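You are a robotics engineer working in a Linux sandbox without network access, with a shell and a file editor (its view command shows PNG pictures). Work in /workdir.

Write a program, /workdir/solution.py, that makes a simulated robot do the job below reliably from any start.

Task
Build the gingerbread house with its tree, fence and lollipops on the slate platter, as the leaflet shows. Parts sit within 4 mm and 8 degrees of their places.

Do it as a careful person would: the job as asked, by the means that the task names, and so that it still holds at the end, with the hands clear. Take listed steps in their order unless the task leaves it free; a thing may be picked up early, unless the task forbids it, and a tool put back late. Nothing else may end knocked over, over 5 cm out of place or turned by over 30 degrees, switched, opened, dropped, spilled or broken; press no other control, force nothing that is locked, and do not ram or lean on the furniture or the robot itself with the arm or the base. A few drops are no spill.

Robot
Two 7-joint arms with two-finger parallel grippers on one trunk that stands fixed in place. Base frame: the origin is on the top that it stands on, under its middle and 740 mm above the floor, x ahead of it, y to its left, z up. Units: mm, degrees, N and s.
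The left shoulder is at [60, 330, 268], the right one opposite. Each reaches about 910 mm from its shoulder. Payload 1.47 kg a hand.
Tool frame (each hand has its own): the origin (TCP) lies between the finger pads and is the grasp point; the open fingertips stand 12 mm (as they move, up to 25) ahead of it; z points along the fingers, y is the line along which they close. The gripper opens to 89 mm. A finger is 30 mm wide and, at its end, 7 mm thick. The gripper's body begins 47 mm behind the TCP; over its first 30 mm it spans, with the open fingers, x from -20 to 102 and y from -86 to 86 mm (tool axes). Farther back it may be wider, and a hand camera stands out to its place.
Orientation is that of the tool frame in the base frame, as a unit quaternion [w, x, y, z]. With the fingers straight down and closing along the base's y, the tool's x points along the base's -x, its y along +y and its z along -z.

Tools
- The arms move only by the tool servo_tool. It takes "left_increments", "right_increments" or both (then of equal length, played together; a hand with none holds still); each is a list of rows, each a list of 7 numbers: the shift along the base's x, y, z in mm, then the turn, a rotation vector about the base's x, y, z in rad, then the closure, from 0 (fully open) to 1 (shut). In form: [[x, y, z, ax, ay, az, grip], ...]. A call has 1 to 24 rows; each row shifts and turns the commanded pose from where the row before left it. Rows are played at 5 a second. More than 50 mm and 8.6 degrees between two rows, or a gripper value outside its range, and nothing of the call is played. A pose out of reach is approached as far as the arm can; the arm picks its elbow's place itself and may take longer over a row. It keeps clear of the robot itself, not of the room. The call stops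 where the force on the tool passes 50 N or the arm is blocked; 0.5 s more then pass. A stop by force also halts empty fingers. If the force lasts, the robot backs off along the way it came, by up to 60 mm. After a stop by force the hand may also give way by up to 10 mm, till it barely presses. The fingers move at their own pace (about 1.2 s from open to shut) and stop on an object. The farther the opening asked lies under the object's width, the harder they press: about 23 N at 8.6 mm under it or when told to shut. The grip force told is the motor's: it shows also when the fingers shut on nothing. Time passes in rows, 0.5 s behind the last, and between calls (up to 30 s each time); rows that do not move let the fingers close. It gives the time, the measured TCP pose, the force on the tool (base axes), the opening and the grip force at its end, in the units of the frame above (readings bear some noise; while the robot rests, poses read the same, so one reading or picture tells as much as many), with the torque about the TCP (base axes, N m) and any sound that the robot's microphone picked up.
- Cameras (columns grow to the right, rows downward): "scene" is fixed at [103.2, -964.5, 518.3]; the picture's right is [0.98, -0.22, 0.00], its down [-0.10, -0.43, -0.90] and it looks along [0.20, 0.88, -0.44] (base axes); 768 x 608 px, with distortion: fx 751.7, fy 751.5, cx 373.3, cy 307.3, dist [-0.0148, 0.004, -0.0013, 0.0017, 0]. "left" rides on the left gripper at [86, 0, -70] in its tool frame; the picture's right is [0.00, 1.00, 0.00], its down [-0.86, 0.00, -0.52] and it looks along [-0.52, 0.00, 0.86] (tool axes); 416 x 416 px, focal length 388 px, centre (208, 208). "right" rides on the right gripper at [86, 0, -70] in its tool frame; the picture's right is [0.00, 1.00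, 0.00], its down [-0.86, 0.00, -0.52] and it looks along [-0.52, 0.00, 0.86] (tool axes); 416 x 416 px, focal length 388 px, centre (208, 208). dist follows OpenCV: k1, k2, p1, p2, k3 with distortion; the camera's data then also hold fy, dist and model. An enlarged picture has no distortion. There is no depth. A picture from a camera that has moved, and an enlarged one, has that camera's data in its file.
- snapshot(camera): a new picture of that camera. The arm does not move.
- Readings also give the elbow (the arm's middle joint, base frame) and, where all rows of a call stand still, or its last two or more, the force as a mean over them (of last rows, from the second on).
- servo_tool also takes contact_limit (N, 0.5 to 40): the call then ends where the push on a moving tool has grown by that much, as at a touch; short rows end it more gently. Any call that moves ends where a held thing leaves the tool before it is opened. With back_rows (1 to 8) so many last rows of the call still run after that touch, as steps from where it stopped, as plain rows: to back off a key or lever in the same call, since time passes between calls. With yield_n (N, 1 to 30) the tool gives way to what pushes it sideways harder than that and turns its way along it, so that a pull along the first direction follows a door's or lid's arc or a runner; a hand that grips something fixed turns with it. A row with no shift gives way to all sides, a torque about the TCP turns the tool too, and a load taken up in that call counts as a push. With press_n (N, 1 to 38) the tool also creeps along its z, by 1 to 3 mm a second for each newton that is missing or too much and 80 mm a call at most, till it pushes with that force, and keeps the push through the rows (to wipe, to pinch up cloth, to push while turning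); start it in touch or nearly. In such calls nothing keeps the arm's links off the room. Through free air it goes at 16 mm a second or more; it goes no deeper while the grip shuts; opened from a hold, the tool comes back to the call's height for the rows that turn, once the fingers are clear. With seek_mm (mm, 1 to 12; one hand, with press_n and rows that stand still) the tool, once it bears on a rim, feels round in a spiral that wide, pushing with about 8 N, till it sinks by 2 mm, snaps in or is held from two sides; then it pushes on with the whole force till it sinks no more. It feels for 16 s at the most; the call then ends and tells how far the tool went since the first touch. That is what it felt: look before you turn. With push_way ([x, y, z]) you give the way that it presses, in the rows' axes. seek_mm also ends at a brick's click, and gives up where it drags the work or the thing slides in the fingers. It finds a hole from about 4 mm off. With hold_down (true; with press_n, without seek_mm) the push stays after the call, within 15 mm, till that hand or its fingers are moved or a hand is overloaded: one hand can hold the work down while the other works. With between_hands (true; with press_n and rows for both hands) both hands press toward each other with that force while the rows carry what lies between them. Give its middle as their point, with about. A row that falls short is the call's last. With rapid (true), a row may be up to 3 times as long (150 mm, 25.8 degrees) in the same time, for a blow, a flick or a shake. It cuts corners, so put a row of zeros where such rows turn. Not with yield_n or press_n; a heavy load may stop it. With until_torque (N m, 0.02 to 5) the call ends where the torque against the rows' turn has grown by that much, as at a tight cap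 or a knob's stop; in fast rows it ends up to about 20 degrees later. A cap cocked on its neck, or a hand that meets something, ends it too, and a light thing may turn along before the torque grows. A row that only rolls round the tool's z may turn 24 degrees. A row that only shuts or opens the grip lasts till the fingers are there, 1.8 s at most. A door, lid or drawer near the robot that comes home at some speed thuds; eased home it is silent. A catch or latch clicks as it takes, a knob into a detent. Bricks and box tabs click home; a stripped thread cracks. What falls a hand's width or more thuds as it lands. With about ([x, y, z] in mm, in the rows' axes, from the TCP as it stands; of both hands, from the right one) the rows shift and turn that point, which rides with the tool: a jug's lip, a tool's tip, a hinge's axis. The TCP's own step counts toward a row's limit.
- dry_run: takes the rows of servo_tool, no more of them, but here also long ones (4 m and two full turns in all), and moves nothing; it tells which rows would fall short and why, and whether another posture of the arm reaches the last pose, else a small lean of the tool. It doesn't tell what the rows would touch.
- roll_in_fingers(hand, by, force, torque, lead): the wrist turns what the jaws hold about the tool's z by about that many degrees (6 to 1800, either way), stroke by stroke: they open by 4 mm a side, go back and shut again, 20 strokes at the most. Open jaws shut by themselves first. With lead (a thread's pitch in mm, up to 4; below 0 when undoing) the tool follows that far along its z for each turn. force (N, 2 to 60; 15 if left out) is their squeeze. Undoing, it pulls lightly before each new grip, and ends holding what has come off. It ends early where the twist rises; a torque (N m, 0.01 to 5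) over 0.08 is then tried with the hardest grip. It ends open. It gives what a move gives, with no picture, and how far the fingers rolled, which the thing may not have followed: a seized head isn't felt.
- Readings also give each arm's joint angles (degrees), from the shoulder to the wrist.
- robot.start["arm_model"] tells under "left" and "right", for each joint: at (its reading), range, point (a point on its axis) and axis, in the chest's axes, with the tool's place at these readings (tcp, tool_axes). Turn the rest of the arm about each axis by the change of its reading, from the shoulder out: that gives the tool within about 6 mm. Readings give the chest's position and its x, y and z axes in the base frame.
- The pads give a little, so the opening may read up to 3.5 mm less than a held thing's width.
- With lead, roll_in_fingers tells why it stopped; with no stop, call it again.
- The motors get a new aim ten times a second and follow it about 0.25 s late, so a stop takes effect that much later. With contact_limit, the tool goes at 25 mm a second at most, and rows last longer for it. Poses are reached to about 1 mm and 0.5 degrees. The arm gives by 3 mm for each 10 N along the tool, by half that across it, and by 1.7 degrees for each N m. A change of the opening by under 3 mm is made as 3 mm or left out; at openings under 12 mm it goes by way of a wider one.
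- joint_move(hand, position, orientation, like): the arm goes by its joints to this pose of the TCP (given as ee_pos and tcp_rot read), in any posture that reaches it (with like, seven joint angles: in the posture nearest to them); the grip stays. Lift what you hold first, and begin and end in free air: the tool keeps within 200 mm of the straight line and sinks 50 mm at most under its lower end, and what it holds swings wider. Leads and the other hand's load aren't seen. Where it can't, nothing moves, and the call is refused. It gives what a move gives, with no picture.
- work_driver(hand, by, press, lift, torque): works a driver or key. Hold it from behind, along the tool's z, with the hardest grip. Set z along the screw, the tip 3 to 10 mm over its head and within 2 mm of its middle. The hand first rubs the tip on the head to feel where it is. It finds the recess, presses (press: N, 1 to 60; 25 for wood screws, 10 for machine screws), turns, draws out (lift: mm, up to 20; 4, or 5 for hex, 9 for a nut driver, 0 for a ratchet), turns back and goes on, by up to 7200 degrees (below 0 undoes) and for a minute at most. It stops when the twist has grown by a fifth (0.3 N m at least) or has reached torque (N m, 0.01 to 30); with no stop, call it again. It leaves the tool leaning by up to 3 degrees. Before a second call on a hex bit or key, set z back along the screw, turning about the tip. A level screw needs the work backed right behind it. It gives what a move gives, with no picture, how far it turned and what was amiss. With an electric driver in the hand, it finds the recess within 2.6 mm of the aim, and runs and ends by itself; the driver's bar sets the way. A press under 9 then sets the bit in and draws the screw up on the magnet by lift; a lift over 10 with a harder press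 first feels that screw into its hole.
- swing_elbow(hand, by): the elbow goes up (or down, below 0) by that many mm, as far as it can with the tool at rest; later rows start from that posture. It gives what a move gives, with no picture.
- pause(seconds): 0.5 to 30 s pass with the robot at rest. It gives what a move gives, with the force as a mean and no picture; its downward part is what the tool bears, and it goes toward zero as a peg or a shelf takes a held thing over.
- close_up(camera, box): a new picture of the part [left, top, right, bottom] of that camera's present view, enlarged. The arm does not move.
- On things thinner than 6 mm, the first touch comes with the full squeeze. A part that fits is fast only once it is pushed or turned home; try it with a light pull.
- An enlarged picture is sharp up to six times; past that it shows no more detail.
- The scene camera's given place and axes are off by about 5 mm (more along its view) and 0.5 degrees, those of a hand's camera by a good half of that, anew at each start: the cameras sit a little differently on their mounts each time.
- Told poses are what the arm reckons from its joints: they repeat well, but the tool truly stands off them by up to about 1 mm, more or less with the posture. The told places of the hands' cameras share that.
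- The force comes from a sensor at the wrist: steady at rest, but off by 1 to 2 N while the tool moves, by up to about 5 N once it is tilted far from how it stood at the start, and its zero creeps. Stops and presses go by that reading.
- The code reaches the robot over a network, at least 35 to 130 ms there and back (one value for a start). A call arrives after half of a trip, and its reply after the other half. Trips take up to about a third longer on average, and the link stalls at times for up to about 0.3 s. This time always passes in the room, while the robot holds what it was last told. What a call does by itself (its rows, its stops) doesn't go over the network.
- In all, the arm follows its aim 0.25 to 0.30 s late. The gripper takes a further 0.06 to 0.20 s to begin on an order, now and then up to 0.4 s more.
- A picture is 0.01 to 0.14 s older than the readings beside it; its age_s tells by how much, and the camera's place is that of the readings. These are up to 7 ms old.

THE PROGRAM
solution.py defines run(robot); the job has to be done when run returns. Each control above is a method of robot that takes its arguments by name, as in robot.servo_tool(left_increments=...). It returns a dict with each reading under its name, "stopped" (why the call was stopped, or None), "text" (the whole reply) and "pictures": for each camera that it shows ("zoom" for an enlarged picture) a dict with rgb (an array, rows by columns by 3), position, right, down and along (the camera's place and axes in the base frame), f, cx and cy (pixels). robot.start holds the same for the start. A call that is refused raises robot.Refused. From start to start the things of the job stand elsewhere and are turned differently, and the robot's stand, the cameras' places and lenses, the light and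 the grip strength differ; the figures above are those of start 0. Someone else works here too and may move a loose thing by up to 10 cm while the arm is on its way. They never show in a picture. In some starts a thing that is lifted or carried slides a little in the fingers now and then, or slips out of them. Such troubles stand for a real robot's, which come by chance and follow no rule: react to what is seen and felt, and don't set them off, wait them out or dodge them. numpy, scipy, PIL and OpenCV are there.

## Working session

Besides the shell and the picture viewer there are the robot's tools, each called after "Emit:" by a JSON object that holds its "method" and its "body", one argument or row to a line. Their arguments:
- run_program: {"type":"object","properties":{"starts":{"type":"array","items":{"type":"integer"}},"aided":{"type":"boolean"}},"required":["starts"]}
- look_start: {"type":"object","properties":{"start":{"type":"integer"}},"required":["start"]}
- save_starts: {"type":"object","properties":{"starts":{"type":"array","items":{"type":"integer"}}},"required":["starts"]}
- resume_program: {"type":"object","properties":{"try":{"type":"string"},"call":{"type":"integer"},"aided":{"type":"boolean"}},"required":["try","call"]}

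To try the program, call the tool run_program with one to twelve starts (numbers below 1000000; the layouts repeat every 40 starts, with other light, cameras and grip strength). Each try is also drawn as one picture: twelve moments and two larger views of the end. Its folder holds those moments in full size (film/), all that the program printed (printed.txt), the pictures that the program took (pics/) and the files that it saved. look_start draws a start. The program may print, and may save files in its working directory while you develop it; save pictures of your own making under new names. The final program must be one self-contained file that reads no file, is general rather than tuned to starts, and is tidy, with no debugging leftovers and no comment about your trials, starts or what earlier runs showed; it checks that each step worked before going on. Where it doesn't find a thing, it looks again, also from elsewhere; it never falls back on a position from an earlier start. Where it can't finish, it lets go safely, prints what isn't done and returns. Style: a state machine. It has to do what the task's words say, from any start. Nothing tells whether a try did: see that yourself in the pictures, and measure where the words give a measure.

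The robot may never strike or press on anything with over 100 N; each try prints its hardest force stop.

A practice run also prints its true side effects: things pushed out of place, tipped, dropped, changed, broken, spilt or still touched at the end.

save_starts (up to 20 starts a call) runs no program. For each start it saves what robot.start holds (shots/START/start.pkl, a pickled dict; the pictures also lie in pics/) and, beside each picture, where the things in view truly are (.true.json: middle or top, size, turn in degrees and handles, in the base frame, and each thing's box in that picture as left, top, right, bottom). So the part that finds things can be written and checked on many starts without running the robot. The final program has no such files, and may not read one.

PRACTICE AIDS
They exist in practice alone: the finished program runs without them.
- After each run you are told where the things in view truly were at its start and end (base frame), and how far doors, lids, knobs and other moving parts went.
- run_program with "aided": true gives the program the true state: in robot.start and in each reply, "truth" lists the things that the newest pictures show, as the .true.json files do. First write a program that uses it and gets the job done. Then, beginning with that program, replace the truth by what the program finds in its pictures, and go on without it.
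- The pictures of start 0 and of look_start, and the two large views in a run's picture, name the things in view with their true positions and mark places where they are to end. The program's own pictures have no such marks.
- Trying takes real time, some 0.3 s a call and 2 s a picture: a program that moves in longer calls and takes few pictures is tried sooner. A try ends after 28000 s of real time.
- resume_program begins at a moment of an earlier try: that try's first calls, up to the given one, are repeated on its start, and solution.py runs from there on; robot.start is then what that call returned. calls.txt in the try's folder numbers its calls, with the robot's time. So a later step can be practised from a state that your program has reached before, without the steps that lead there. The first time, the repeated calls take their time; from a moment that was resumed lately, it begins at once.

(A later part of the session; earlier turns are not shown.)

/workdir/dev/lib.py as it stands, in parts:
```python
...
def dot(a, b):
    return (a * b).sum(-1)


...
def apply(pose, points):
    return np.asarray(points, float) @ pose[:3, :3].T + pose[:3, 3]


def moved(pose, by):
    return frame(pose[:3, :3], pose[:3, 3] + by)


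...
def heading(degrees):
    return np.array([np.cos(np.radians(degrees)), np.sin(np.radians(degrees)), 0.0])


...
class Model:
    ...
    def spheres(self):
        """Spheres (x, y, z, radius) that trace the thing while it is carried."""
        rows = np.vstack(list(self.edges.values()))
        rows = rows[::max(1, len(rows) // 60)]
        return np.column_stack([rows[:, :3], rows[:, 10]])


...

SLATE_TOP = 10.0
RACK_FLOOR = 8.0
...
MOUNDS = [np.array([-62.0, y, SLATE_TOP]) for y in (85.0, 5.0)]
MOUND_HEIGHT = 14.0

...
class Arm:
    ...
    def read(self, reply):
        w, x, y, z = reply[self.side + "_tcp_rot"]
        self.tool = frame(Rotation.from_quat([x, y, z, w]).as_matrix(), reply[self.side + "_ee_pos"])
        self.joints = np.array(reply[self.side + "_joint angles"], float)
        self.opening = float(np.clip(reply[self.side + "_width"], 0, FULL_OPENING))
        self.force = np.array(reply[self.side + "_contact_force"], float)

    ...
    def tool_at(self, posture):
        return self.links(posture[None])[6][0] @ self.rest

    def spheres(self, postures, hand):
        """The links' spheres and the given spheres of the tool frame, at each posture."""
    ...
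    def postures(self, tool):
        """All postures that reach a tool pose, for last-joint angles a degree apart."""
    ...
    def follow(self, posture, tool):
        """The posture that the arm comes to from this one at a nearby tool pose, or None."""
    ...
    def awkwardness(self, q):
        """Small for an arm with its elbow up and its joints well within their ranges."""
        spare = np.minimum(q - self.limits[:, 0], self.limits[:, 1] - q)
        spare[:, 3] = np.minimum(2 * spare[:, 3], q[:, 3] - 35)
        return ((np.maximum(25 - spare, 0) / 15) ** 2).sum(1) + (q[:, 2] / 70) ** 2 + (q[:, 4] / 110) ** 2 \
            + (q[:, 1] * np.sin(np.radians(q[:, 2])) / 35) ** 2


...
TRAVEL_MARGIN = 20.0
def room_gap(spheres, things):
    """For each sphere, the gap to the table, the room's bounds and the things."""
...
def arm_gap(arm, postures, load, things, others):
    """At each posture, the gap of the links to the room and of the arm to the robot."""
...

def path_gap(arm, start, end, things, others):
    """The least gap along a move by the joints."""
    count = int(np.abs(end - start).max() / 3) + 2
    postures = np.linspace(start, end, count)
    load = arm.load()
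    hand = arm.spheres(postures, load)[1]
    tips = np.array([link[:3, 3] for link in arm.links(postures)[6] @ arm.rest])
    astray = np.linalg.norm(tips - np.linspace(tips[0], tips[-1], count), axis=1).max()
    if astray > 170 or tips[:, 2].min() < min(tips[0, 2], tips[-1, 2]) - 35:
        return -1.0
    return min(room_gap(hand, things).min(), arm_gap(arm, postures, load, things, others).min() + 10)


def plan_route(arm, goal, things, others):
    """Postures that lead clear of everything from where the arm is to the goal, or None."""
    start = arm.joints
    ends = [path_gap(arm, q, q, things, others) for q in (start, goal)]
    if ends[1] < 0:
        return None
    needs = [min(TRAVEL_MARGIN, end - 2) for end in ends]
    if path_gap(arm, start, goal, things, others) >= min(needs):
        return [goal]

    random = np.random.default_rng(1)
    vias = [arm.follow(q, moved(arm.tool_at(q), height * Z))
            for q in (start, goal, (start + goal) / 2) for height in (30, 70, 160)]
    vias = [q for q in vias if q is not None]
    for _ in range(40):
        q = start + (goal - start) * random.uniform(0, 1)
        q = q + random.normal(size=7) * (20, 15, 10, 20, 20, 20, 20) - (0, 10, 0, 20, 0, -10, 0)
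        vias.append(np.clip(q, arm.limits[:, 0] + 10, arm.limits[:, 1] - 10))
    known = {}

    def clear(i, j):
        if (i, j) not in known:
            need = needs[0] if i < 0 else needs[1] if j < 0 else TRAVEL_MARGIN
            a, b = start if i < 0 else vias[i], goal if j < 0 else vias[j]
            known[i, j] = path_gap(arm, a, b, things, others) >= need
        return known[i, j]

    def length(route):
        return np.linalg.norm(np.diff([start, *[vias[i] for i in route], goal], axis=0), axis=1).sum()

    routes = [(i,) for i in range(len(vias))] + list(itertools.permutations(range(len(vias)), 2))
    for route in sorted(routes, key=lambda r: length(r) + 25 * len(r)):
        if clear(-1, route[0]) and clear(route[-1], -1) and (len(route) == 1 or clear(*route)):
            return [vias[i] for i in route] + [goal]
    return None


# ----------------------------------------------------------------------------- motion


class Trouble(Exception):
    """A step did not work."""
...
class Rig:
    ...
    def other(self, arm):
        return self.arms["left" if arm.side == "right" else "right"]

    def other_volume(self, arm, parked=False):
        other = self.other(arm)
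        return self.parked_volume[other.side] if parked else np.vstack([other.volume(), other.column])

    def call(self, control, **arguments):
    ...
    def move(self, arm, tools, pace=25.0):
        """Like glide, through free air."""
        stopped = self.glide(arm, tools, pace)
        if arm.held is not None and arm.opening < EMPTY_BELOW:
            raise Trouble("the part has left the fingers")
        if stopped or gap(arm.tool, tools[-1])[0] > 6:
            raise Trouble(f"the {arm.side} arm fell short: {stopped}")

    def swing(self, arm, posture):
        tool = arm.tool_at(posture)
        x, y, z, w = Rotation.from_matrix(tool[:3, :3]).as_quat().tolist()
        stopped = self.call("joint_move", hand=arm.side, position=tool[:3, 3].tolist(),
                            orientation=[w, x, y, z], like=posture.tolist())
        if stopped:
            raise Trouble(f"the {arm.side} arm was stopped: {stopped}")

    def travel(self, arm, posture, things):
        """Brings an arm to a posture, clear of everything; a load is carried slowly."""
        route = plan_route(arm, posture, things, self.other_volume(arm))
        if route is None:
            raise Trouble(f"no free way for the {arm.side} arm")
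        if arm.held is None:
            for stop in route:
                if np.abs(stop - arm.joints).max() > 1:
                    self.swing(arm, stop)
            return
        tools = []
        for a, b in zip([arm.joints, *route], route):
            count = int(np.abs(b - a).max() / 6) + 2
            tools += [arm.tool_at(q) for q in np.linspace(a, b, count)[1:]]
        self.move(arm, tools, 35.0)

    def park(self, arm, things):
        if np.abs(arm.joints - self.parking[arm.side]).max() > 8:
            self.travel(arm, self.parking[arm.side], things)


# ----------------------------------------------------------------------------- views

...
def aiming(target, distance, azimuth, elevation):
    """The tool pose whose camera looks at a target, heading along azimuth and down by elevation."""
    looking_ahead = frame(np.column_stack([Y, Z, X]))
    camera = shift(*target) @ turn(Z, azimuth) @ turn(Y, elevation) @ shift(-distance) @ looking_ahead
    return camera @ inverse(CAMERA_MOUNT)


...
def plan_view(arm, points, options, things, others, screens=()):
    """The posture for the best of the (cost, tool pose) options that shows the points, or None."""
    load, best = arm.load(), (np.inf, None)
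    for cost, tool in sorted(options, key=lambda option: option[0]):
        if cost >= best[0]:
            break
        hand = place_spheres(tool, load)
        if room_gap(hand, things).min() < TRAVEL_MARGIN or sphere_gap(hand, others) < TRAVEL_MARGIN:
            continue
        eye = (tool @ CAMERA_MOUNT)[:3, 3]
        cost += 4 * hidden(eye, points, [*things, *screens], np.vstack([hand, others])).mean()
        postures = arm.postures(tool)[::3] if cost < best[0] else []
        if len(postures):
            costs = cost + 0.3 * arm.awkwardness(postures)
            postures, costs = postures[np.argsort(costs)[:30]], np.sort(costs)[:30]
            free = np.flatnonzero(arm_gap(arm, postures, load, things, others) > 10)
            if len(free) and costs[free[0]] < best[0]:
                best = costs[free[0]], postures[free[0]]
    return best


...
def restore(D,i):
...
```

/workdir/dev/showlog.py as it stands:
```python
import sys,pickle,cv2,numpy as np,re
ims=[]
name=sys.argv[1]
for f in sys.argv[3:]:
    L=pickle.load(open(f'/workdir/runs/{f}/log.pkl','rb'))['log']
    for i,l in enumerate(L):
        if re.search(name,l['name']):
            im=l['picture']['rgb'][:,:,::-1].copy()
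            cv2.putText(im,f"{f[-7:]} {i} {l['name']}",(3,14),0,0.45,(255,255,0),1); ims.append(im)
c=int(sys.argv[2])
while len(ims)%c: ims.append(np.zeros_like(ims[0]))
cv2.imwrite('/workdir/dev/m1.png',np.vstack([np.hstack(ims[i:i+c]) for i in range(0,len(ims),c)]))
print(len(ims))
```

```bash
cd /workdir/dev; python3 - <<'E'
s=open('src/04_scene.py').read()
i=s.index('def path_gap(')
s=s[:i]+'''def plan_route(arm, goal, things, others):
    """Postures that lead clear of everything from where the arm is to the goal, or None."""
    start, load = arm.joints, arm.load()

    def gaps(postures):
        hand = arm.spheres(postures, load)[1]
        least = np.minimum(room_gap(hand, things).min(1), arm_gap(arm, postures, load, things, others) + 10)
        return least, hand[:, 0, :3]

    end_gaps, ends = gaps(np.array([start, goal]))

    def clear(a, b):
        """The margin may shrink toward the route's ends, to what there is."""
        least, tips = gaps(np.linspace(a, b, int(np.abs(b - a).max() / 2.5) + 2))
        allowed = end_gaps - 2 + 0.12 * np.linalg.norm(tips[:, None] - ends, axis=-1)
        return (least >= np.minimum(allowed.min(1), TRAVEL_MARGIN)).all()

    def shortened(route):
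        kept, i = [], 0
        while i < len(route) - 1:
            i = next(j for j in range(len(route) - 1, i, -1) if j == i + 1 or clear(route[i], route[j]))
            kept.append(route[i])
        return kept

    if end_gaps[1] < 0:
        return None
    if clear(start, goal):
        return [goal]
    tools = [arm.tool_at(q) for q in (start, goal)]
    for height in min(tool[2, 3] for tool in tools) + np.array([25, 50, 75, 100, 135, 180, 240]):
        vias = [arm.follow(q, moved(tool, max(height - tool[2, 3], 0) * Z)) for q, tool in zip((start, goal), tools)]
        if all(q is not None for q in vias) and clear(*vias) and clear(start, vias[0]) and clear(vias[1], goal):
            return shortened([start, *vias, goal])
    random = np.random.default_rng(1)
    trees = [[[start]], [[goal]]]
    for _ in range(150):
        aim = start + (goal - start) * random.uniform() + random.normal(size=7) * (30, 20, 10, 25, 20, 25, 25)
        aim = np.clip(aim - (0, 12, 0, 0, 0, -10, 0), arm.limits[:, 0] + 10, arm.limits[:, 1] - 10)
        grown = []
        for tree in trees:
            branch = min(tree, key=lambda b: np.linalg.norm((b[-1] - aim)[:6]))
            for share in (1.0, 0.4):
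                step = branch[-1] + share * (aim - branch[-1])
                if clear(branch[-1], step):
                    tree.append(branch + [step])
                    grown += [tree[-1]] * (share == 1.0)
                    break
        if len(grown) == 2:
            return shortened(grown[0] + grown[1][-2::-1])
    return None
'''
open('src/04_scene.py','w').write(s)
s=open('src/05_rig.py').read()
a=s.index('    def swing('); b=s.index('    def park(')
s=s[:a]+'''    def swing(self, arm, posture):
        """A move by the joints, in halves where the tool would stray far from a straight line."""
        tips = np.array([arm.tool_at(q)[:3, 3] for q in np.linspace(arm.joints, posture, 9)])
        astray = np.linalg.norm(tips - np.linspace(tips[0], tips[-1], 9), axis=1).max()
        if astray > 120 or tips[:, 2].min() < min(tips[0, 2], tips[-1, 2]) - 25:
            self.swing(arm, (arm.joints + posture) / 2)
        tool = arm.tool_at(posture)
        x, y, z, w = Rotation.from_matrix(tool[:3, :3]).as_quat().tolist()
        stopped = self.call("joint_move", hand=arm.side, position=tool[:3, 3].tolist(),
                            orientation=[w, x, y, z], like=posture.tolist())
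        if stopped:
            raise Trouble(f"the {arm.side} arm was stopped: {stopped}")

    def travel(self, arm, posture, things):
        """Brings an arm to a posture, clear of everything; a load is carried slowly."""
        route = plan_route(arm, posture, things, self.other_volume(arm))
        if route is None:
            raise Trouble(f"no free way for the {arm.side} arm")
        if arm.held is None:
            for stop in route:
                if np.abs(stop - arm.joints).max() > 1:
                    self.swing(arm, stop)
            return
        tools = []
        for a, b in zip([arm.joints, *route], route):
            count = int(np.abs(b - a).max() / 6) + 2
            tools += [arm.tool_at(q) for q in np.linspace(a, b, count)[1:]]
        self.move(arm, tools, 35.0)

'''+s[b:]
open('src/05_rig.py','w').write(s)
s=open('src/06_view.py').read()
s=s.replace('''            costs = cost + 0.3 * arm.awkwardness(postures)
''','''            costs = cost + 0.3 * arm.awkwardness(postures) + np.abs(postures - arm.joints).sum(1) / 600
''')
s=s.replace('''            if len(free) and costs[free[0]] < best[0]:
''','''            if len(free) and costs[free[0]] < best[0] - 0.05 and plan_route(arm, postures[free[0]], things, others):
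''')
open('src/06_view.py','w').write(s)
s=open('src/02_parts.py').read()
s=s.replace("SLATE_TOP = 10.0","SLATE_TOP = 12.0").replace("MOUND_HEIGHT = 14.0","MOUND_HEIGHT = 12.0")
open('src/02_parts.py','w').write(s)
E
python3 build.py lib.py x/truth.py; python3 - <<'E'
from lib import *
import pickle,time
for f,i in (('009_start0',21),('009_start3',16)):
    D=pickle.load(open(f'../runs/{f}/log.pkl','rb'))
    rig,things,l=restore(D,i)
    arm=rig.arms[l['side']]; obs=rig.other(arm); th=arm.held
    free=[t for t in things if t is not th]
    mid=th.middle-20*Z; pts=apply(th.pose,th.model.spheres()[:,:3])
    opts=[(2*(1-abs(dot(heading(az),arm.tool[:3,1])))+abs(el-30)/40+d/400,aiming(mid,d,az,el)) for az in range(-180,180,20) for el in (20,30,45,60) for d in (240,320)]
    t=time.time()
    c,q=plan_view(obs,pts,opts,free,rig.other_volume(obs),[th])
    print(q.round(),c,obs.tool_at(q)[:3,3].round(),time.time()-t)
    o=rig.other_volume(obs)
    t=time.time();print([obs.tool_at(x)[:3,3].round() for x in plan_route(obs,q,free,o)],time.time()-t)
E
cd ..; python3 dev/build.py solution.py dev/x/truth.py dev/x/aided.py
```

```text
[ 51. -12.   8. 139. -34.  52. -80.] 3.2974198944426507 [344. -30. 197.] 0.9893050193786621
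[array([ 277., -262.,  193.]), array([344., -30., 197.])] 0.3677637577056885
[ 83.  30. -15. 101. -32.  67. -53.] 3.9812043171641593 [ 347. -114.  112.] 13.490823030471802
[array([168.,  79., 206.]), array([ 229., -135.,  195.]), array([ 347., -114.,  112.])] 1.615464448928833
```

Emit:
{"method": "run_program", "body": {
  "starts": [0,1,2,3,4,5,10,12],
  "aided": true
}}

```text
start 0: the program ran to its end; ended at 98 s after 51 calls; force stops 0; side effects: house side is still touched; picture: runs/010_start0/film.png
truly, at the start (base frame, mm): slate platter middle [383.0, -109.0, 12.0], turned -90.0 degrees; gingerbread side wall middle [360.0, 117.0, 36.0], turned -96.0 degrees; gingerbread side wall middle [398.0, 113.0, 36.0], turned -96.0 degrees; gingerbread door gable middle [435.0, 108.0, 52.0], turned -96.0 degrees; gingerbread back gable middle [473.0, 104.0, 52.0], turned -96.0 degrees; gingerbread roof panel middle [109.0, 56.0, 11.0], turned -175.0 degrees; gingerbread roof panel middle [233.0, -358.0, 11.0], turned 91.0 degrees; striped candy stick middle [215.0, -131.0, 12.0], turned -21.0 degrees; forked tree biscuit middle [424.0, -332.0, 37.0], turned -90.0 degrees; pointed tree biscuit middle [462.0, -332.0, 45.0], turned -90.0 degrees; fence biscuit middle [386.0, -332.0, 26.0], turned -90.0 degrees; orange lollipop middle [489.0, -454.0, 6.0], turned 160.0 degrees; orange lollipop middle [217.0, -240.0, 6.0], turned 144.0 degrees; gingerbread leaflet middle [626.0, -91.0, 133.0], turned -86.0 degrees; wall biscuit holder middle [416.0, 110.0, 9.0], turned -96.0 degrees; stick rest middle [215.0, -131.0, 6.0], turned -111.0 degrees
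truly, at the end (base frame, mm): slate platter middle [383.0, -109.0, 12.0], turned -90.0 degrees; gingerbread side wall middle [401.0, -99.0, 48.0], turned 0.0 degrees; gingerbread side wall middle [398.0, 112.0, 36.0], turned -96.0 degrees; gingerbread door gable middle [436.0, 108.0, 52.0], turned -96.0 degrees; gingerbread roof panel middle [109.0, 56.0, 11.0], turned -175.0 degrees; gingerbread roof panel middle [233.0, -358.0, 11.0], turned 91.0 degrees; striped candy stick middle [215.0, -131.0, 12.0], turned -21.0 degrees; forked tree biscuit middle [424.0, -332.0, 37.0], turned -90.0 degrees; pointed tree biscuit middle [462.0, -332.0, 45.0], turned -90.0 degrees; fence biscuit middle [386.0, -332.0, 26.0], turned -90.0 degrees; orange lollipop middle [489.0, -454.0, 6.0], turned 160.0 degrees; orange lollipop middle [217.0, -240.0, 6.0], turned 144.0 degrees; stick rest middle [215.0, -131.0, 6.0], turned -111.0 degrees; gingerbread leaflet middle [626.0, -91.0, 133.0], turned -86.0 degrees; wall biscuit holder middle [417.0, 110.0, 9.0], turned -96.0 degrees; garden biscuit holder middle [405.0, -332.0, 12.0], turned -90.0 degrees
right wall l w5.1 DROP in hover joint_move was refused: it found no way there; nothing moved tool from home [  41. -215.   17.] STILL HELD

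start 1: the program ran to its end; ended at 100 s after 51 calls; force stops 0; side effects: house side is still touched; picture: runs/010_start1/film.png
truly, at the start (base frame, mm): slate platter middle [398.0, -120.0, 12.0], turned -90.0 degrees; gingerbread side wall middle [368.0, 96.0, 36.0], turned -75.0 degrees; gingerbread side wall middle [405.0, 106.0, 36.0], turned -75.0 degrees; gingerbread door gable middle [441.0, 116.0, 52.0], turned -75.0 degrees; gingerbread back gable middle [478.0, 126.0, 52.0], turned -75.0 degrees; gingerbread roof panel middle [116.0, 3.0, 11.0], turned 12.0 degrees; gingerbread roof panel middle [179.0, -320.0, 11.0], turned 151.0 degrees; striped candy stick middle [238.0, -160.0, 12.0], turned 7.0 degrees; forked tree biscuit middle [424.0, -332.0, 37.0], turned -90.0 degrees; pointed tree biscuit middle [462.0, -332.0, 45.0], turned -90.0 degrees; fence biscuit middle [386.0, -332.0, 26.0], turned -90.0 degrees; orange lollipop middle [395.0, -414.0, 10.0], turned -22.0 degrees; orange lollipop middle [268.0, -310.0, 6.0], turned -6.0 degrees; garden biscuit holder middle [405.0, -332.0, 12.0], turned -90.0 degrees; gingerbread leaflet middle [636.0, -93.0, 133.0], turned -92.0 degrees; wall biscuit holder middle [423.0, 111.0, 9.0], turned -75.0 degrees
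truly, at the end (base frame, mm): slate platter middle [398.0, -120.0, 12.0], turned -90.0 degrees; gingerbread side wall middle [415.0, -112.0, 53.0], turned 0.0 degrees; gingerbread side wall middle [405.0, 106.0, 36.0], turned -75.0 degrees; gingerbread door gable middle [441.0, 116.0, 52.0], turned -75.0 degrees; gingerbread back gable middle [478.0, 126.0, 52.0], turned -75.0 degrees; gingerbread roof panel middle [116.0, 3.0, 11.0], turned 12.0 degrees; gingerbread roof panel middle [179.0, -320.0, 11.0], turned 151.0 degrees; striped candy stick middle [238.0, -160.0, 12.0], turned 7.0 degrees; forked tree biscuit middle [424.0, -332.0, 37.0], turned -90.0 degrees; pointed tree biscuit middle [462.0, -332.0, 45.0], turned -90.0 degrees; fence biscuit middle [386.0, -332.0, 26.0], turned -90.0 degrees; orange lollipop middle [395.0, -414.0, 10.0], turned -22.0 degrees; orange lollipop middle [268.0, -310.0, 6.0], turned -6.0 degrees; stick rest middle [238.0, -160.0, 6.0], turned -83.0 degrees; gingerbread leaflet middle [636.0, -93.0, 133.0], turned -92.0 degrees; garden biscuit holder middle [405.0, -332.0, 12.0], turned -90.0 degrees
right wall l w5.2 DROP in hover joint_move was refused: it found no way there; nothing moved tool from home [  48. -208.   17.] STILL HELD

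start 2: the program ran to its end; ended at 529 s after 274 calls; force stops 0; side effects: house roof broken; lollipop is still touched; picture: runs/010_start2/film.png
truly, at the start (base frame, mm): slate platter middle [310.0, -47.0, 12.0], turned -91.0 degrees; gingerbread side wall middle [284.0, 198.0, 36.0], turned -90.0 degrees; gingerbread side wall middle [322.0, 198.0, 36.0], turned -90.0 degrees; gingerbread door gable middle [360.0, 198.0, 52.0], turned -90.0 degrees; gingerbread back gable middle [398.0, 199.0, 52.0], turned -90.0 degrees; gingerbread roof panel middle [178.0, 203.0, 11.0], turned 142.0 degrees; gingerbread roof panel middle [136.0, -223.0, 11.0], turned 92.0 degrees; striped candy stick middle [147.0, -97.0, 12.0], turned -11.0 degrees; forked tree biscuit middle [346.0, -286.0, 37.0], turned -94.0 degrees; pointed tree biscuit middle [384.0, -289.0, 45.0], turned -94.0 degrees; fence biscuit middle [308.0, -283.0, 26.0], turned -94.0 degrees; orange lollipop middle [135.0, 46.0, 6.0], turned -77.0 degrees; orange lollipop middle [423.0, -70.0, 6.0], turned 12.0 degrees; gingerbread leaflet middle [580.0, 20.0, 133.0], turned -92.0 degrees; wall biscuit holder middle [341.0, 198.0, 9.0], turned -90.0 degrees; garden biscuit holder middle [327.0, -285.0, 12.0], turned -94.0 degrees
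truly, at the end (base frame, mm): slate platter middle [310.0, -47.0, 12.0], turned -91.0 degrees; gingerbread side wall middle [328.0, -38.0, 40.0], turned -1.0 degrees; gingerbread side wall middle [329.0, 34.0, 40.0], turned 0.0 degrees; gingerbread door gable middle [360.0, 198.0, 52.0], turned -90.0 degrees; gingerbread back gable middle [399.0, 199.0, 52.0], turned -90.0 degrees; gingerbread roof panel middle [136.0, -223.0, 11.0], turned 92.0 degrees; striped candy stick middle [147.0, -97.0, 12.0], turned -11.0 degrees; forked tree biscuit middle [344.0, -126.0, 41.0], turned 89.0 degrees; pointed tree biscuit middle [344.0, -126.0, 49.0], turned -1.0 degrees; fence biscuit middle [308.0, -283.0, 26.0], turned -94.0 degrees; orange lollipop middle [135.0, 46.0, 6.0], turned -77.0 degrees; orange lollipop middle [246.0, -39.0, 59.0], turned 138.0 degrees; garden biscuit holder middle [327.0, -285.0, 12.0], turned -94.0 degrees; wall biscuit holder middle [341.0, 198.0, 9.0], turned -90.0 degrees; gingerbread leaflet middle [580.0, 20.0, 133.0], turned -92.0 degrees; orange biscuit cutter middle [245.0, 320.0, 16.0], turned -21.0 degrees
right wall l w5.2 slide [-0.   0.6 -0.3] tilt 0 w5.2 depth 0.3 F [ 0. -0.  1.] stopped in r TROUBLE the left arm fell short: None
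left wall l w5.2 slide [ 0.1 -0.1 -0. ] tilt 0 w5.2 depth -0.1 F [-0. -0.  1.] stopped in r at [17.6 81.3 40. ] yaw 91.0 tilt 0 
back gable l w4.9 slide [-0.6  0.3  0.2] tilt 0 w4.9 put back
door gable l w5.2 slide [0.9 0.2 0.5] tilt 0 w5.2 put back
left roof r w14.5 slide [0. 0. 0.] tilt 35 w13.6 put back
right roof l TROUBLE joint_move was refused: it found no way there; nothing moved
candy stick l w11.6 slide [-0.2 -0.1  0.7] tilt 0 w11.6 put back
forked tree l w6.1 slide [0.4 0.7 0.1] tilt 1 w5.5 depth -4.8 F [0. 0. 1.] stopped in r at [ 34.4 -77.4  41. ] yaw 0.0 tilt 0 
pointed tree r w5.5 slide [-0.2 -0.  -0.7] tilt 0 w5.5 depth 0.2 F [-0.  0.  1.] stopped in r at [ 35.4 -78.4  49. ] yaw 90.0 tilt 0 
left lollipop NO PLAN
right lollipop l w17.7 DROP in hover joint_move was refused: it found no way there; nothing moved tool from home [-195.   35.   52.] STILL HELD

start 3: the program ran to its end; ended at 102 s after 51 calls; force stops 0; side effects: house side is still touched; picture: runs/010_start3/film.png
truly, at the start (base frame, mm): slate platter middle [404.0, -117.0, 12.0], turned -99.0 degrees; gingerbread side wall middle [357.0, 139.0, 36.0], turned -89.0 degrees; gingerbread side wall middle [395.0, 140.0, 36.0], turned -89.0 degrees; gingerbread door gable middle [433.0, 141.0, 52.0], turned -89.0 degrees; gingerbread back gable middle [471.0, 141.0, 52.0], turned -89.0 degrees; gingerbread roof panel middle [238.0, 152.0, 11.0], turned 73.0 degrees; gingerbread roof panel middle [201.0, -239.0, 11.0], turned 148.0 degrees; striped candy stick middle [233.0, 3.0, 12.0], turned -8.0 degrees; forked tree biscuit middle [384.0, -375.0, 37.0], turned -83.0 degrees; pointed tree biscuit middle [422.0, -371.0, 45.0], turned -83.0 degrees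; fence biscuit middle [346.0, -380.0, 26.0], turned -83.0 degrees; orange lollipop middle [111.0, -98.0, 6.0], turned 51.0 degrees; orange lollipop middle [238.0, -361.0, 6.0], turned -64.0 degrees; gingerbread leaflet middle [626.0, -97.0, 133.0], turned -89.0 degrees; garden biscuit holder middle [365.0, -377.0, 12.0], turned -83.0 degrees; wall biscuit holder middle [414.0, 140.0, 9.0], turned -89.0 degrees
truly, at the end (base frame, mm): slate platter middle [404.0, -117.0, 12.0], turned -99.0 degrees; gingerbread side wall middle [421.0, -111.0, 53.0], turned -9.0 degrees; gingerbread side wall middle [395.0, 140.0, 36.0], turned -89.0 degrees; gingerbread door gable middle [433.0, 141.0, 52.0], turned -89.0 degrees; gingerbread back gable middle [471.0, 141.0, 52.0], turned -89.0 degrees; gingerbread roof panel middle [238.0, 152.0, 11.0], turned 73.0 degrees; gingerbread roof panel middle [201.0, -239.0, 11.0], turned 148.0 degrees; striped candy stick middle [233.0, 3.0, 12.0], turned -8.0 degrees; forked tree biscuit middle [384.0, -375.0, 37.0], turned -83.0 degrees; pointed tree biscuit middle [422.0, -371.0, 45.0], turned -83.0 degrees; fence biscuit middle [346.0, -380.0, 26.0], turned -83.0 degrees; orange lollipop middle [111.0, -98.0, 6.0], turned 51.0 degrees; orange lollipop middle [238.0, -361.0, 6.0], turned -64.0 degrees; gingerbread leaflet middle [626.0, -97.0, 133.0], turned -89.0 degrees; stick rest middle [233.0, 3.0, 6.0], turned -98.0 degrees; wall biscuit holder middle [414.0, 140.0, 9.0], turned -89.0 degrees
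right wall l w5.2 DROP in hover joint_move was refused: it found no way there; nothing moved tool from home [  65. -250.   17.] STILL HELD

start 4: the program ran to its end; ended at 579 s after 305 calls; force stops 0; side effects: house roof broken; picture: runs/010_start4/film.png
truly, at the start (base frame, mm): slate platter middle [370.0, -110.0, 12.0], turned -90.0 degrees; gingerbread side wall middle [331.0, 145.0, 36.0], turned -105.0 degrees; gingerbread side wall middle [368.0, 136.0, 36.0], turned -105.0 degrees; gingerbread door gable middle [405.0, 126.0, 52.0], turned -105.0 degrees; gingerbread back gable middle [441.0, 116.0, 52.0], turned -105.0 degrees; gingerbread roof panel middle [186.0, -233.0, 11.0], turned 122.0 degrees; striped candy stick middle [243.0, -73.0, 12.0], turned -9.0 degrees; forked tree biscuit middle [424.0, -332.0, 37.0], turned -90.0 degrees; pointed tree biscuit middle [462.0, -332.0, 45.0], turned -90.0 degrees; fence biscuit middle [386.0, -332.0, 26.0], turned -90.0 degrees; orange lollipop middle [314.0, -418.0, 6.0], turned 22.0 degrees; orange lollipop middle [474.0, -234.0, 6.0], turned -127.0 degrees; gingerbread leaflet middle [628.0, -65.0, 133.0], turned -90.0 degrees; wall biscuit holder middle [386.0, 131.0, 9.0], turned -105.0 degrees; garden biscuit holder middle [405.0, -332.0, 12.0], turned -90.0 degrees; stick rest middle [243.0, -73.0, 6.0], turned -99.0 degrees
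truly, at the end (base frame, mm): slate platter middle [370.0, -110.0, 12.0], turned -90.0 degrees; gingerbread side wall middle [388.0, -102.0, 40.0], turned 0.0 degrees; gingerbread side wall middle [388.0, -30.0, 40.0], turned 0.0 degrees; gingerbread door gable middle [353.0, -66.0, 56.0], turned 90.0 degrees; gingerbread back gable middle [424.0, -66.0, 56.0], turned 90.0 degrees; gingerbread roof panel middle [385.0, -32.0, 88.0], turned -90.0 degrees; gingerbread roof panel middle [186.0, -233.0, 11.0], turned 122.0 degrees; striped candy stick middle [243.0, -73.0, 12.0], turned -9.0 degrees; forked tree biscuit middle [405.0, -189.0, 41.0], turned 90.0 degrees; pointed tree biscuit middle [405.0, -189.0, 49.0], turned -180.0 degrees; fence biscuit middle [318.0, -184.0, 30.0], turned 90.0 degrees; orange lollipop middle [309.0, -25.0, 38.0], turned 23.0 degrees; orange lollipop middle [474.0, -234.0, 6.0], turned -127.0 degrees; green biscuit cutter middle [380.0, 330.0, 16.0], turned 25.0 degrees; stoneware crock middle [360.0, 465.0, 22.0], turned -90.0 degrees; purple biscuit cutter middle [260.0, 350.0, 16.0], turned -90.0 degrees
right wall l w5.1 slide [ 0.1  0.6 -0.5] tilt 0 w5.1 depth 0.3 F [0. 0. 0.] stopped in r at [18. 10. 40.] yaw 90.0 tilt 0 
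left wall l w4.9 slide [-0.3  0.3  0. ] tilt 0 w4.9 depth 0.1 F [0. 0. 0.] stopped in r at [18. 80. 40.] yaw 90.0 tilt 0 
back gable l w4.9 slide [1.3 0.1 0.2] tilt 0 w4.9 depth -0.1 F [0. 0. 0.] stopped in r at [54. 44. 56.] yaw 0.0 tilt 0 
door gable r w4.9 slide [-1.2  0.8  0.5] tilt 0 w4.9 depth 0.3 F [-0.  0.  1.] stopped in r at [-17.  45.  56.] yaw 0.0 tilt 0 
left roof r w0.0 MISSED [121.0, 19.0, 11.0] [206.0, 48.0, 11.0]
left roof r w14.9 slide [0. 0. 0.] tilt 35 w14.0 depth 1.0 F [-0.  1.  0.] stopped in r at [15. 78. 88.] yaw 0.0 tilt 35 
right roof l TROUBLE no free way for the right arm
candy stick l TROUBLE no free way for the right arm
forked tree r w5.1 slide [-1.7  1.4 -0. ] tilt 0 w5.1 depth -4.1 F [-0.  1. -0.] stopped in r at [ 36. -77.  41.] yaw 0.0 tilt 0 
pointed tree r w5.1 slide [-1.1  0.1  0.2] tilt 0 w5.1 depth -0.1 F [-0.  1.  1.] stopped in r at [ 35. -79.  49.] yaw 90.0 tilt 0 
left lollipop r w17.6 solution.py:923: RuntimeWarning: invalid value encountered in sqrt
  pose=z_along(h*np.sqrt(1-s*s)+s*Z,[*(c+16.5*h)[:2],9.5])
slide [ 0.3  1.2 -1.7] tilt 0 w17.6 depth -11.3 F [-0.  0.  0.] stopped in r at [-61.  85.  38.] yaw 113.0 tilt 10 
right lollipop NO PLAN
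fence r w5.7 slide [-1.2  0.4  0.2] tilt 0 w5.7 depth -0.1 F [0. 1. 0.] stopped in r at [-52. -74.  30.] yaw 0.0 tilt 0

start 5: the program ran to its end; ended at 100 s after 51 calls; force stops 0; side effects: house side is still touched; picture: runs/010_start5/film.png
truly, at the start (base frame, mm): slate platter middle [372.0, -116.0, 12.0], turned -95.0 degrees; gingerbread side wall middle [340.0, 118.0, 36.0], turned -100.0 degrees; gingerbread side wall middle [378.0, 112.0, 36.0], turned -100.0 degrees; gingerbread door gable middle [415.0, 106.0, 52.0], turned -100.0 degrees; gingerbread back gable middle [453.0, 99.0, 52.0], turned -100.0 degrees; gingerbread roof panel middle [195.0, 25.0, 11.0], turned 50.0 degrees; gingerbread roof panel middle [167.0, -225.0, 11.0], turned 174.0 degrees; striped candy stick middle [237.0, -102.0, 12.0], turned 3.0 degrees; forked tree biscuit middle [424.0, -332.0, 37.0], turned -90.0 degrees; pointed tree biscuit middle [462.0, -332.0, 45.0], turned -90.0 degrees; fence biscuit middle [386.0, -332.0, 26.0], turned -90.0 degrees; orange lollipop middle [310.0, -436.0, 6.0], turned 107.0 degrees; orange lollipop middle [223.0, -392.0, 6.0], turned 47.0 degrees; wall biscuit holder middle [397.0, 109.0, 9.0], turned -100.0 degrees; garden biscuit holder middle [405.0, -332.0, 12.0], turned -90.0 degrees; stick rest middle [237.0, -102.0, 6.0], turned -87.0 degrees
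truly, at the end (base frame, mm): slate platter middle [372.0, -116.0, 12.0], turned -95.0 degrees; gingerbread side wall middle [390.0, -109.0, 53.0], turned -5.0 degrees; gingerbread side wall middle [378.0, 112.0, 36.0], turned -100.0 degrees; gingerbread door gable middle [415.0, 106.0, 52.0], turned -100.0 degrees; gingerbread roof panel middle [195.0, 25.0, 11.0], turned 50.0 degrees; gingerbread roof panel middle [167.0, -225.0, 11.0], turned 174.0 degrees; striped candy stick middle [237.0, -102.0, 12.0], turned 3.0 degrees; forked tree biscuit middle [424.0, -332.0, 37.0], turned -90.0 degrees; pointed tree biscuit middle [462.0, -332.0, 45.0], turned -90.0 degrees; fence biscuit middle [386.0, -332.0, 26.0], turned -90.0 degrees; orange lollipop middle [310.0, -436.0, 6.0], turned 107.0 degrees; orange lollipop middle [223.0, -392.0, 6.0], turned 47.0 degrees; stick rest middle [237.0, -102.0, 6.0], turned -87.0 degrees; wall biscuit holder middle [397.0, 109.0, 9.0], turned -100.0 degrees; garden biscuit holder middle [405.0, -332.0, 12.0], turned -90.0 degrees; gingerbread leaflet middle [639.0, -186.0, 133.0], turned -90.0 degrees
right wall l w5.2 DROP in hover joint_move was refused: it found no way there; nothing moved tool from home [  50. -226.   17.] STILL HELD

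start 10: the program ran to its end; ended at 653 s after 376 calls; force stops 0; side effects: house roof broken; house roof broken; picture: runs/010_start10/film.png
truly, at the start (base frame, mm): slate platter middle [415.0, -314.0, 12.0], turned -96.0 degrees; gingerbread side wall middle [383.0, -75.0, 36.0], turned -89.0 degrees; gingerbread side wall middle [421.0, -74.0, 36.0], turned -89.0 degrees; gingerbread door gable middle [459.0, -74.0, 52.0], turned -89.0 degrees; gingerbread back gable middle [497.0, -73.0, 52.0], turned -89.0 degrees; gingerbread roof panel middle [282.0, -70.0, 11.0], turned -177.0 degrees; gingerbread roof panel middle [76.0, -531.0, 11.0], turned -15.0 degrees; striped candy stick middle [214.0, -252.0, 12.0], turned 5.0 degrees; forked tree biscuit middle [453.0, -534.0, 37.0], turned -93.0 degrees; pointed tree biscuit middle [491.0, -536.0, 45.0], turned -93.0 degrees; fence biscuit middle [415.0, -532.0, 26.0], turned -93.0 degrees; orange lollipop middle [266.0, -199.0, 6.0], turned 139.0 degrees; orange lollipop middle [241.0, -366.0, 6.0], turned 13.0 degrees; wall biscuit holder middle [440.0, -74.0, 9.0], turned -89.0 degrees; garden biscuit holder middle [434.0, -533.0, 12.0], turned -93.0 degrees; green biscuit cutter middle [380.0, 130.0, 16.0], turned 25.0 degrees
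truly, at the end (base frame, mm): slate platter middle [415.0, -314.0, 12.0], turned -96.0 degrees; gingerbread side wall middle [434.0, -307.0, 40.0], turned 174.0 degrees; gingerbread side wall middle [441.0, -236.0, 40.0], turned -6.0 degrees; gingerbread door gable middle [402.0, -268.0, 56.0], turned 84.0 degrees; gingerbread back gable middle [473.0, -275.0, 56.0], turned 84.0 degrees; gingerbread roof panel middle [440.0, -238.0, 89.0], turned -96.0 degrees; gingerbread roof panel middle [435.0, -307.0, 87.0], turned 79.0 degrees; striped candy stick middle [437.0, -279.0, 101.0], turned 84.0 degrees; forked tree biscuit middle [442.0, -395.0, 41.0], turned 84.0 degrees; pointed tree biscuit middle [442.0, -396.0, 49.0], turned 174.0 degrees; fence biscuit middle [356.0, -384.0, 30.0], turned 84.0 degrees; orange lollipop middle [358.0, -222.0, 38.0], turned 34.0 degrees; orange lollipop middle [353.0, -306.0, 38.0], turned 154.0 degrees; teal biscuit cutter middle [390.0, 400.0, 16.0], turned 48.0 degrees; stoneware crock middle [360.0, 265.0, 22.0], turned -90.0 degrees; white biscuit cutter middle [485.0, 335.0, 16.0], turned 71.0 degrees
right wall r w4.8 slide [ 0.   0.1 -0.3] tilt 0 w4.8 depth -0.2 F [0. 0. 0.] stopped in r at [18.2  8.9 40. ] yaw 90.0 tilt 0 
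left wall l w4.8 slide [ 1.3 -0.7  0. ] tilt 0 w4.8 depth -0.1 F [ 3. -0.  1.] stopped in r at [17.7 80.3 40. ] yaw 90.0 tilt 0 
back gable r w5.2 slide [-0.5 -0.8  0.6] tilt 0 w5.2 depth -0.1 F [0. 0. 0.] stopped in r at [53.6 44.8 56. ] yaw 0.0 tilt 0 
door gable r w5.2 slide [0.1 0.1 3.5] tilt 0 w4.8 depth 0.5 F [0. 0. 0.] stopped in r at [-17.8  45.4  56. ] yaw 0.0 tilt 0 
left roof l w14.8 slide [0. 0. 0.] tilt 35 w14.4 depth 0.3 F [0. 1. 1.] stopped in r at [17.  77.2 89. ] yaw 0.0 tilt 35 
right roof r w14.0 slide [0. 0. 0.] tilt 35 w12.5 depth -0.3 F [ 1.  0. -0.] stopped in r at [19.2  9.1 87. ] yaw 175.0 tilt 35 
candy stick r w12.0 slide [ 0.6  0.6 -0.1] tilt 1 w12.0 depth 1.2 F [ 0.  0. -0.] stopped in r at [ 18.2  37.1 101. ] yaw 0.0 tilt 54 
forked tree r w5.6 slide [-0.  -0.3 -0.1] tilt 1 w5.6 depth 0.1 F [0. 1. 0.] stopped in r at [ 35.3 -77.7  41. ] yaw 0.0 tilt 0 
pointed tree r w5.2 slide [ 0.6 -0.4 -0.2] tilt 0 w5.2 depth -0.1 F [0. 0. 0.] stopped in r at [ 35.4 -78.7  49. ] yaw 90.0 tilt 0 
left lollipop l w17.2 solution.py:923: RuntimeWarning: invalid value encountered in sqrt
  pose=z_along(h*np.sqrt(1-s*s)+s*Z,[*(c+16.5*h)[:2],9.5])
slide [ 0.5  0.9 -0. ] tilt 1 w17.2 depth 0.1 F [-0.  1.  0.] stopped in r at [-66.3  85.5  38. ] yaw 130.0 tilt 10 
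right lollipop r w17.6 slide [-0.3 -0.7  0.7] tilt 2 w17.6 depth -1.0 F [0. 0. 0.] stopped in r at [-62.5   1.5  38. ] yaw 70.0 tilt 10 
fence r w5.6 slide [0.5 0.  1. ] tilt 0 w5.6 depth 0.1 F [1. 0. 0.] stopped in r at [-51.4 -75.8  30. ] yaw 0.0 tilt 0

start 12: the program ran to its end; ended at 142 s after 80 calls; force stops 0; side effects: house side is still touched; picture: runs/010_start12/film.png
truly, at the start (base frame, mm): slate platter middle [370.0, -310.0, 12.0], turned -90.0 degrees; gingerbread side wall middle [335.0, -52.0, 36.0], turned -92.0 degrees; gingerbread side wall middle [373.0, -53.0, 36.0], turned -92.0 degrees; gingerbread door gable middle [411.0, -54.0, 52.0], turned -92.0 degrees; gingerbread back gable middle [449.0, -55.0, 52.0], turned -92.0 degrees; gingerbread roof panel middle [145.0, -466.0, 11.0], turned -156.0 degrees; striped candy stick middle [246.0, -303.0, 12.0], turned 2.0 degrees; forked tree biscuit middle [398.0, -575.0, 37.0], turned -102.0 degrees; pointed tree biscuit middle [435.0, -583.0, 45.0], turned -102.0 degrees; fence biscuit middle [361.0, -568.0, 26.0], turned -102.0 degrees; orange lollipop middle [248.0, -432.0, 6.0], turned -48.0 degrees; orange lollipop middle [166.0, -317.0, 6.0], turned 38.0 degrees; wall biscuit holder middle [392.0, -54.0, 9.0], turned -92.0 degrees; green biscuit cutter middle [380.0, 130.0, 16.0], turned 25.0 degrees; orange biscuit cutter middle [295.0, 70.0, 16.0], turned -21.0 degrees; wooden lid middle [495.0, 190.0, 18.0], turned -90.0 degrees
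truly, at the end (base frame, mm): slate platter middle [370.0, -310.0, 12.0], turned -90.0 degrees; gingerbread side wall middle [388.0, -300.0, 40.0], turned 180.0 degrees; gingerbread side wall middle [389.0, -227.0, 52.0], turned 0.0 degrees; gingerbread door gable middle [411.0, -54.0, 52.0], turned -92.0 degrees; gingerbread back gable middle [449.0, -55.0, 52.0], turned -92.0 degrees; gingerbread roof panel middle [145.0, -466.0, 11.0], turned -156.0 degrees; striped candy stick middle [246.0, -303.0, 12.0], turned 2.0 degrees; forked tree biscuit middle [398.0, -575.0, 37.0], turned -102.0 degrees; pointed tree biscuit middle [435.0, -583.0, 45.0], turned -102.0 degrees; fence biscuit middle [361.0, -568.0, 26.0], turned -102.0 degrees; orange lollipop middle [248.0, -432.0, 6.0], turned -48.0 degrees; orange lollipop middle [166.0, -317.0, 6.0], turned 38.0 degrees; stick rest middle [246.0, -303.0, 6.0], turned -88.0 degrees; wall biscuit holder middle [392.0, -54.0, 9.0], turned -92.0 degrees; gingerbread leaflet middle [635.0, -249.0, 133.0], turned -94.0 degrees; orange biscuit cutter middle [295.0, 70.0, 16.0], turned -21.0 degrees
right wall r w5.0 slide [-0.   0.5 -0.5] tilt 0 w5.0 depth -0.3 F [-0.  0.  1.] stopped in r at [18. 10. 40.] yaw 90.0 tilt 0 
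left wall l w5.0 DROP in hover joint_move was refused: it found no way there; nothing moved tool from home [  14. -175.   16.] STILL HELD
```

```bash
cd /workdir; python3 dev/showlog.py 'roof|stick|left loll' 5 010_start10; grep -il broken runs/*/printed.txt; tail -5 runs/007_start0/printed.txt | cut -c1-300
```

```text
20
[290.7, -269.6, 24.3] [-1.7, -0.1, 3.2]
[290.7, -269.6, 24.3] [-2.6, -0.7, 6.8]
[290.7, -269.6, 24.3] [-3.9, -0.9, 10.0]
[290.7, -269.6, 24.3] [-5.3, -1.5, 13.5]
move right [ 290 -270  140] -> [ 289.5 -269.6  135.8] ang err 0.26 None [] 0.5s [22.3, -44.0, -8.5, 168.7, -7.2, 55.0, -159.6] [0.0, -0.4, 0.0] 0.0
```

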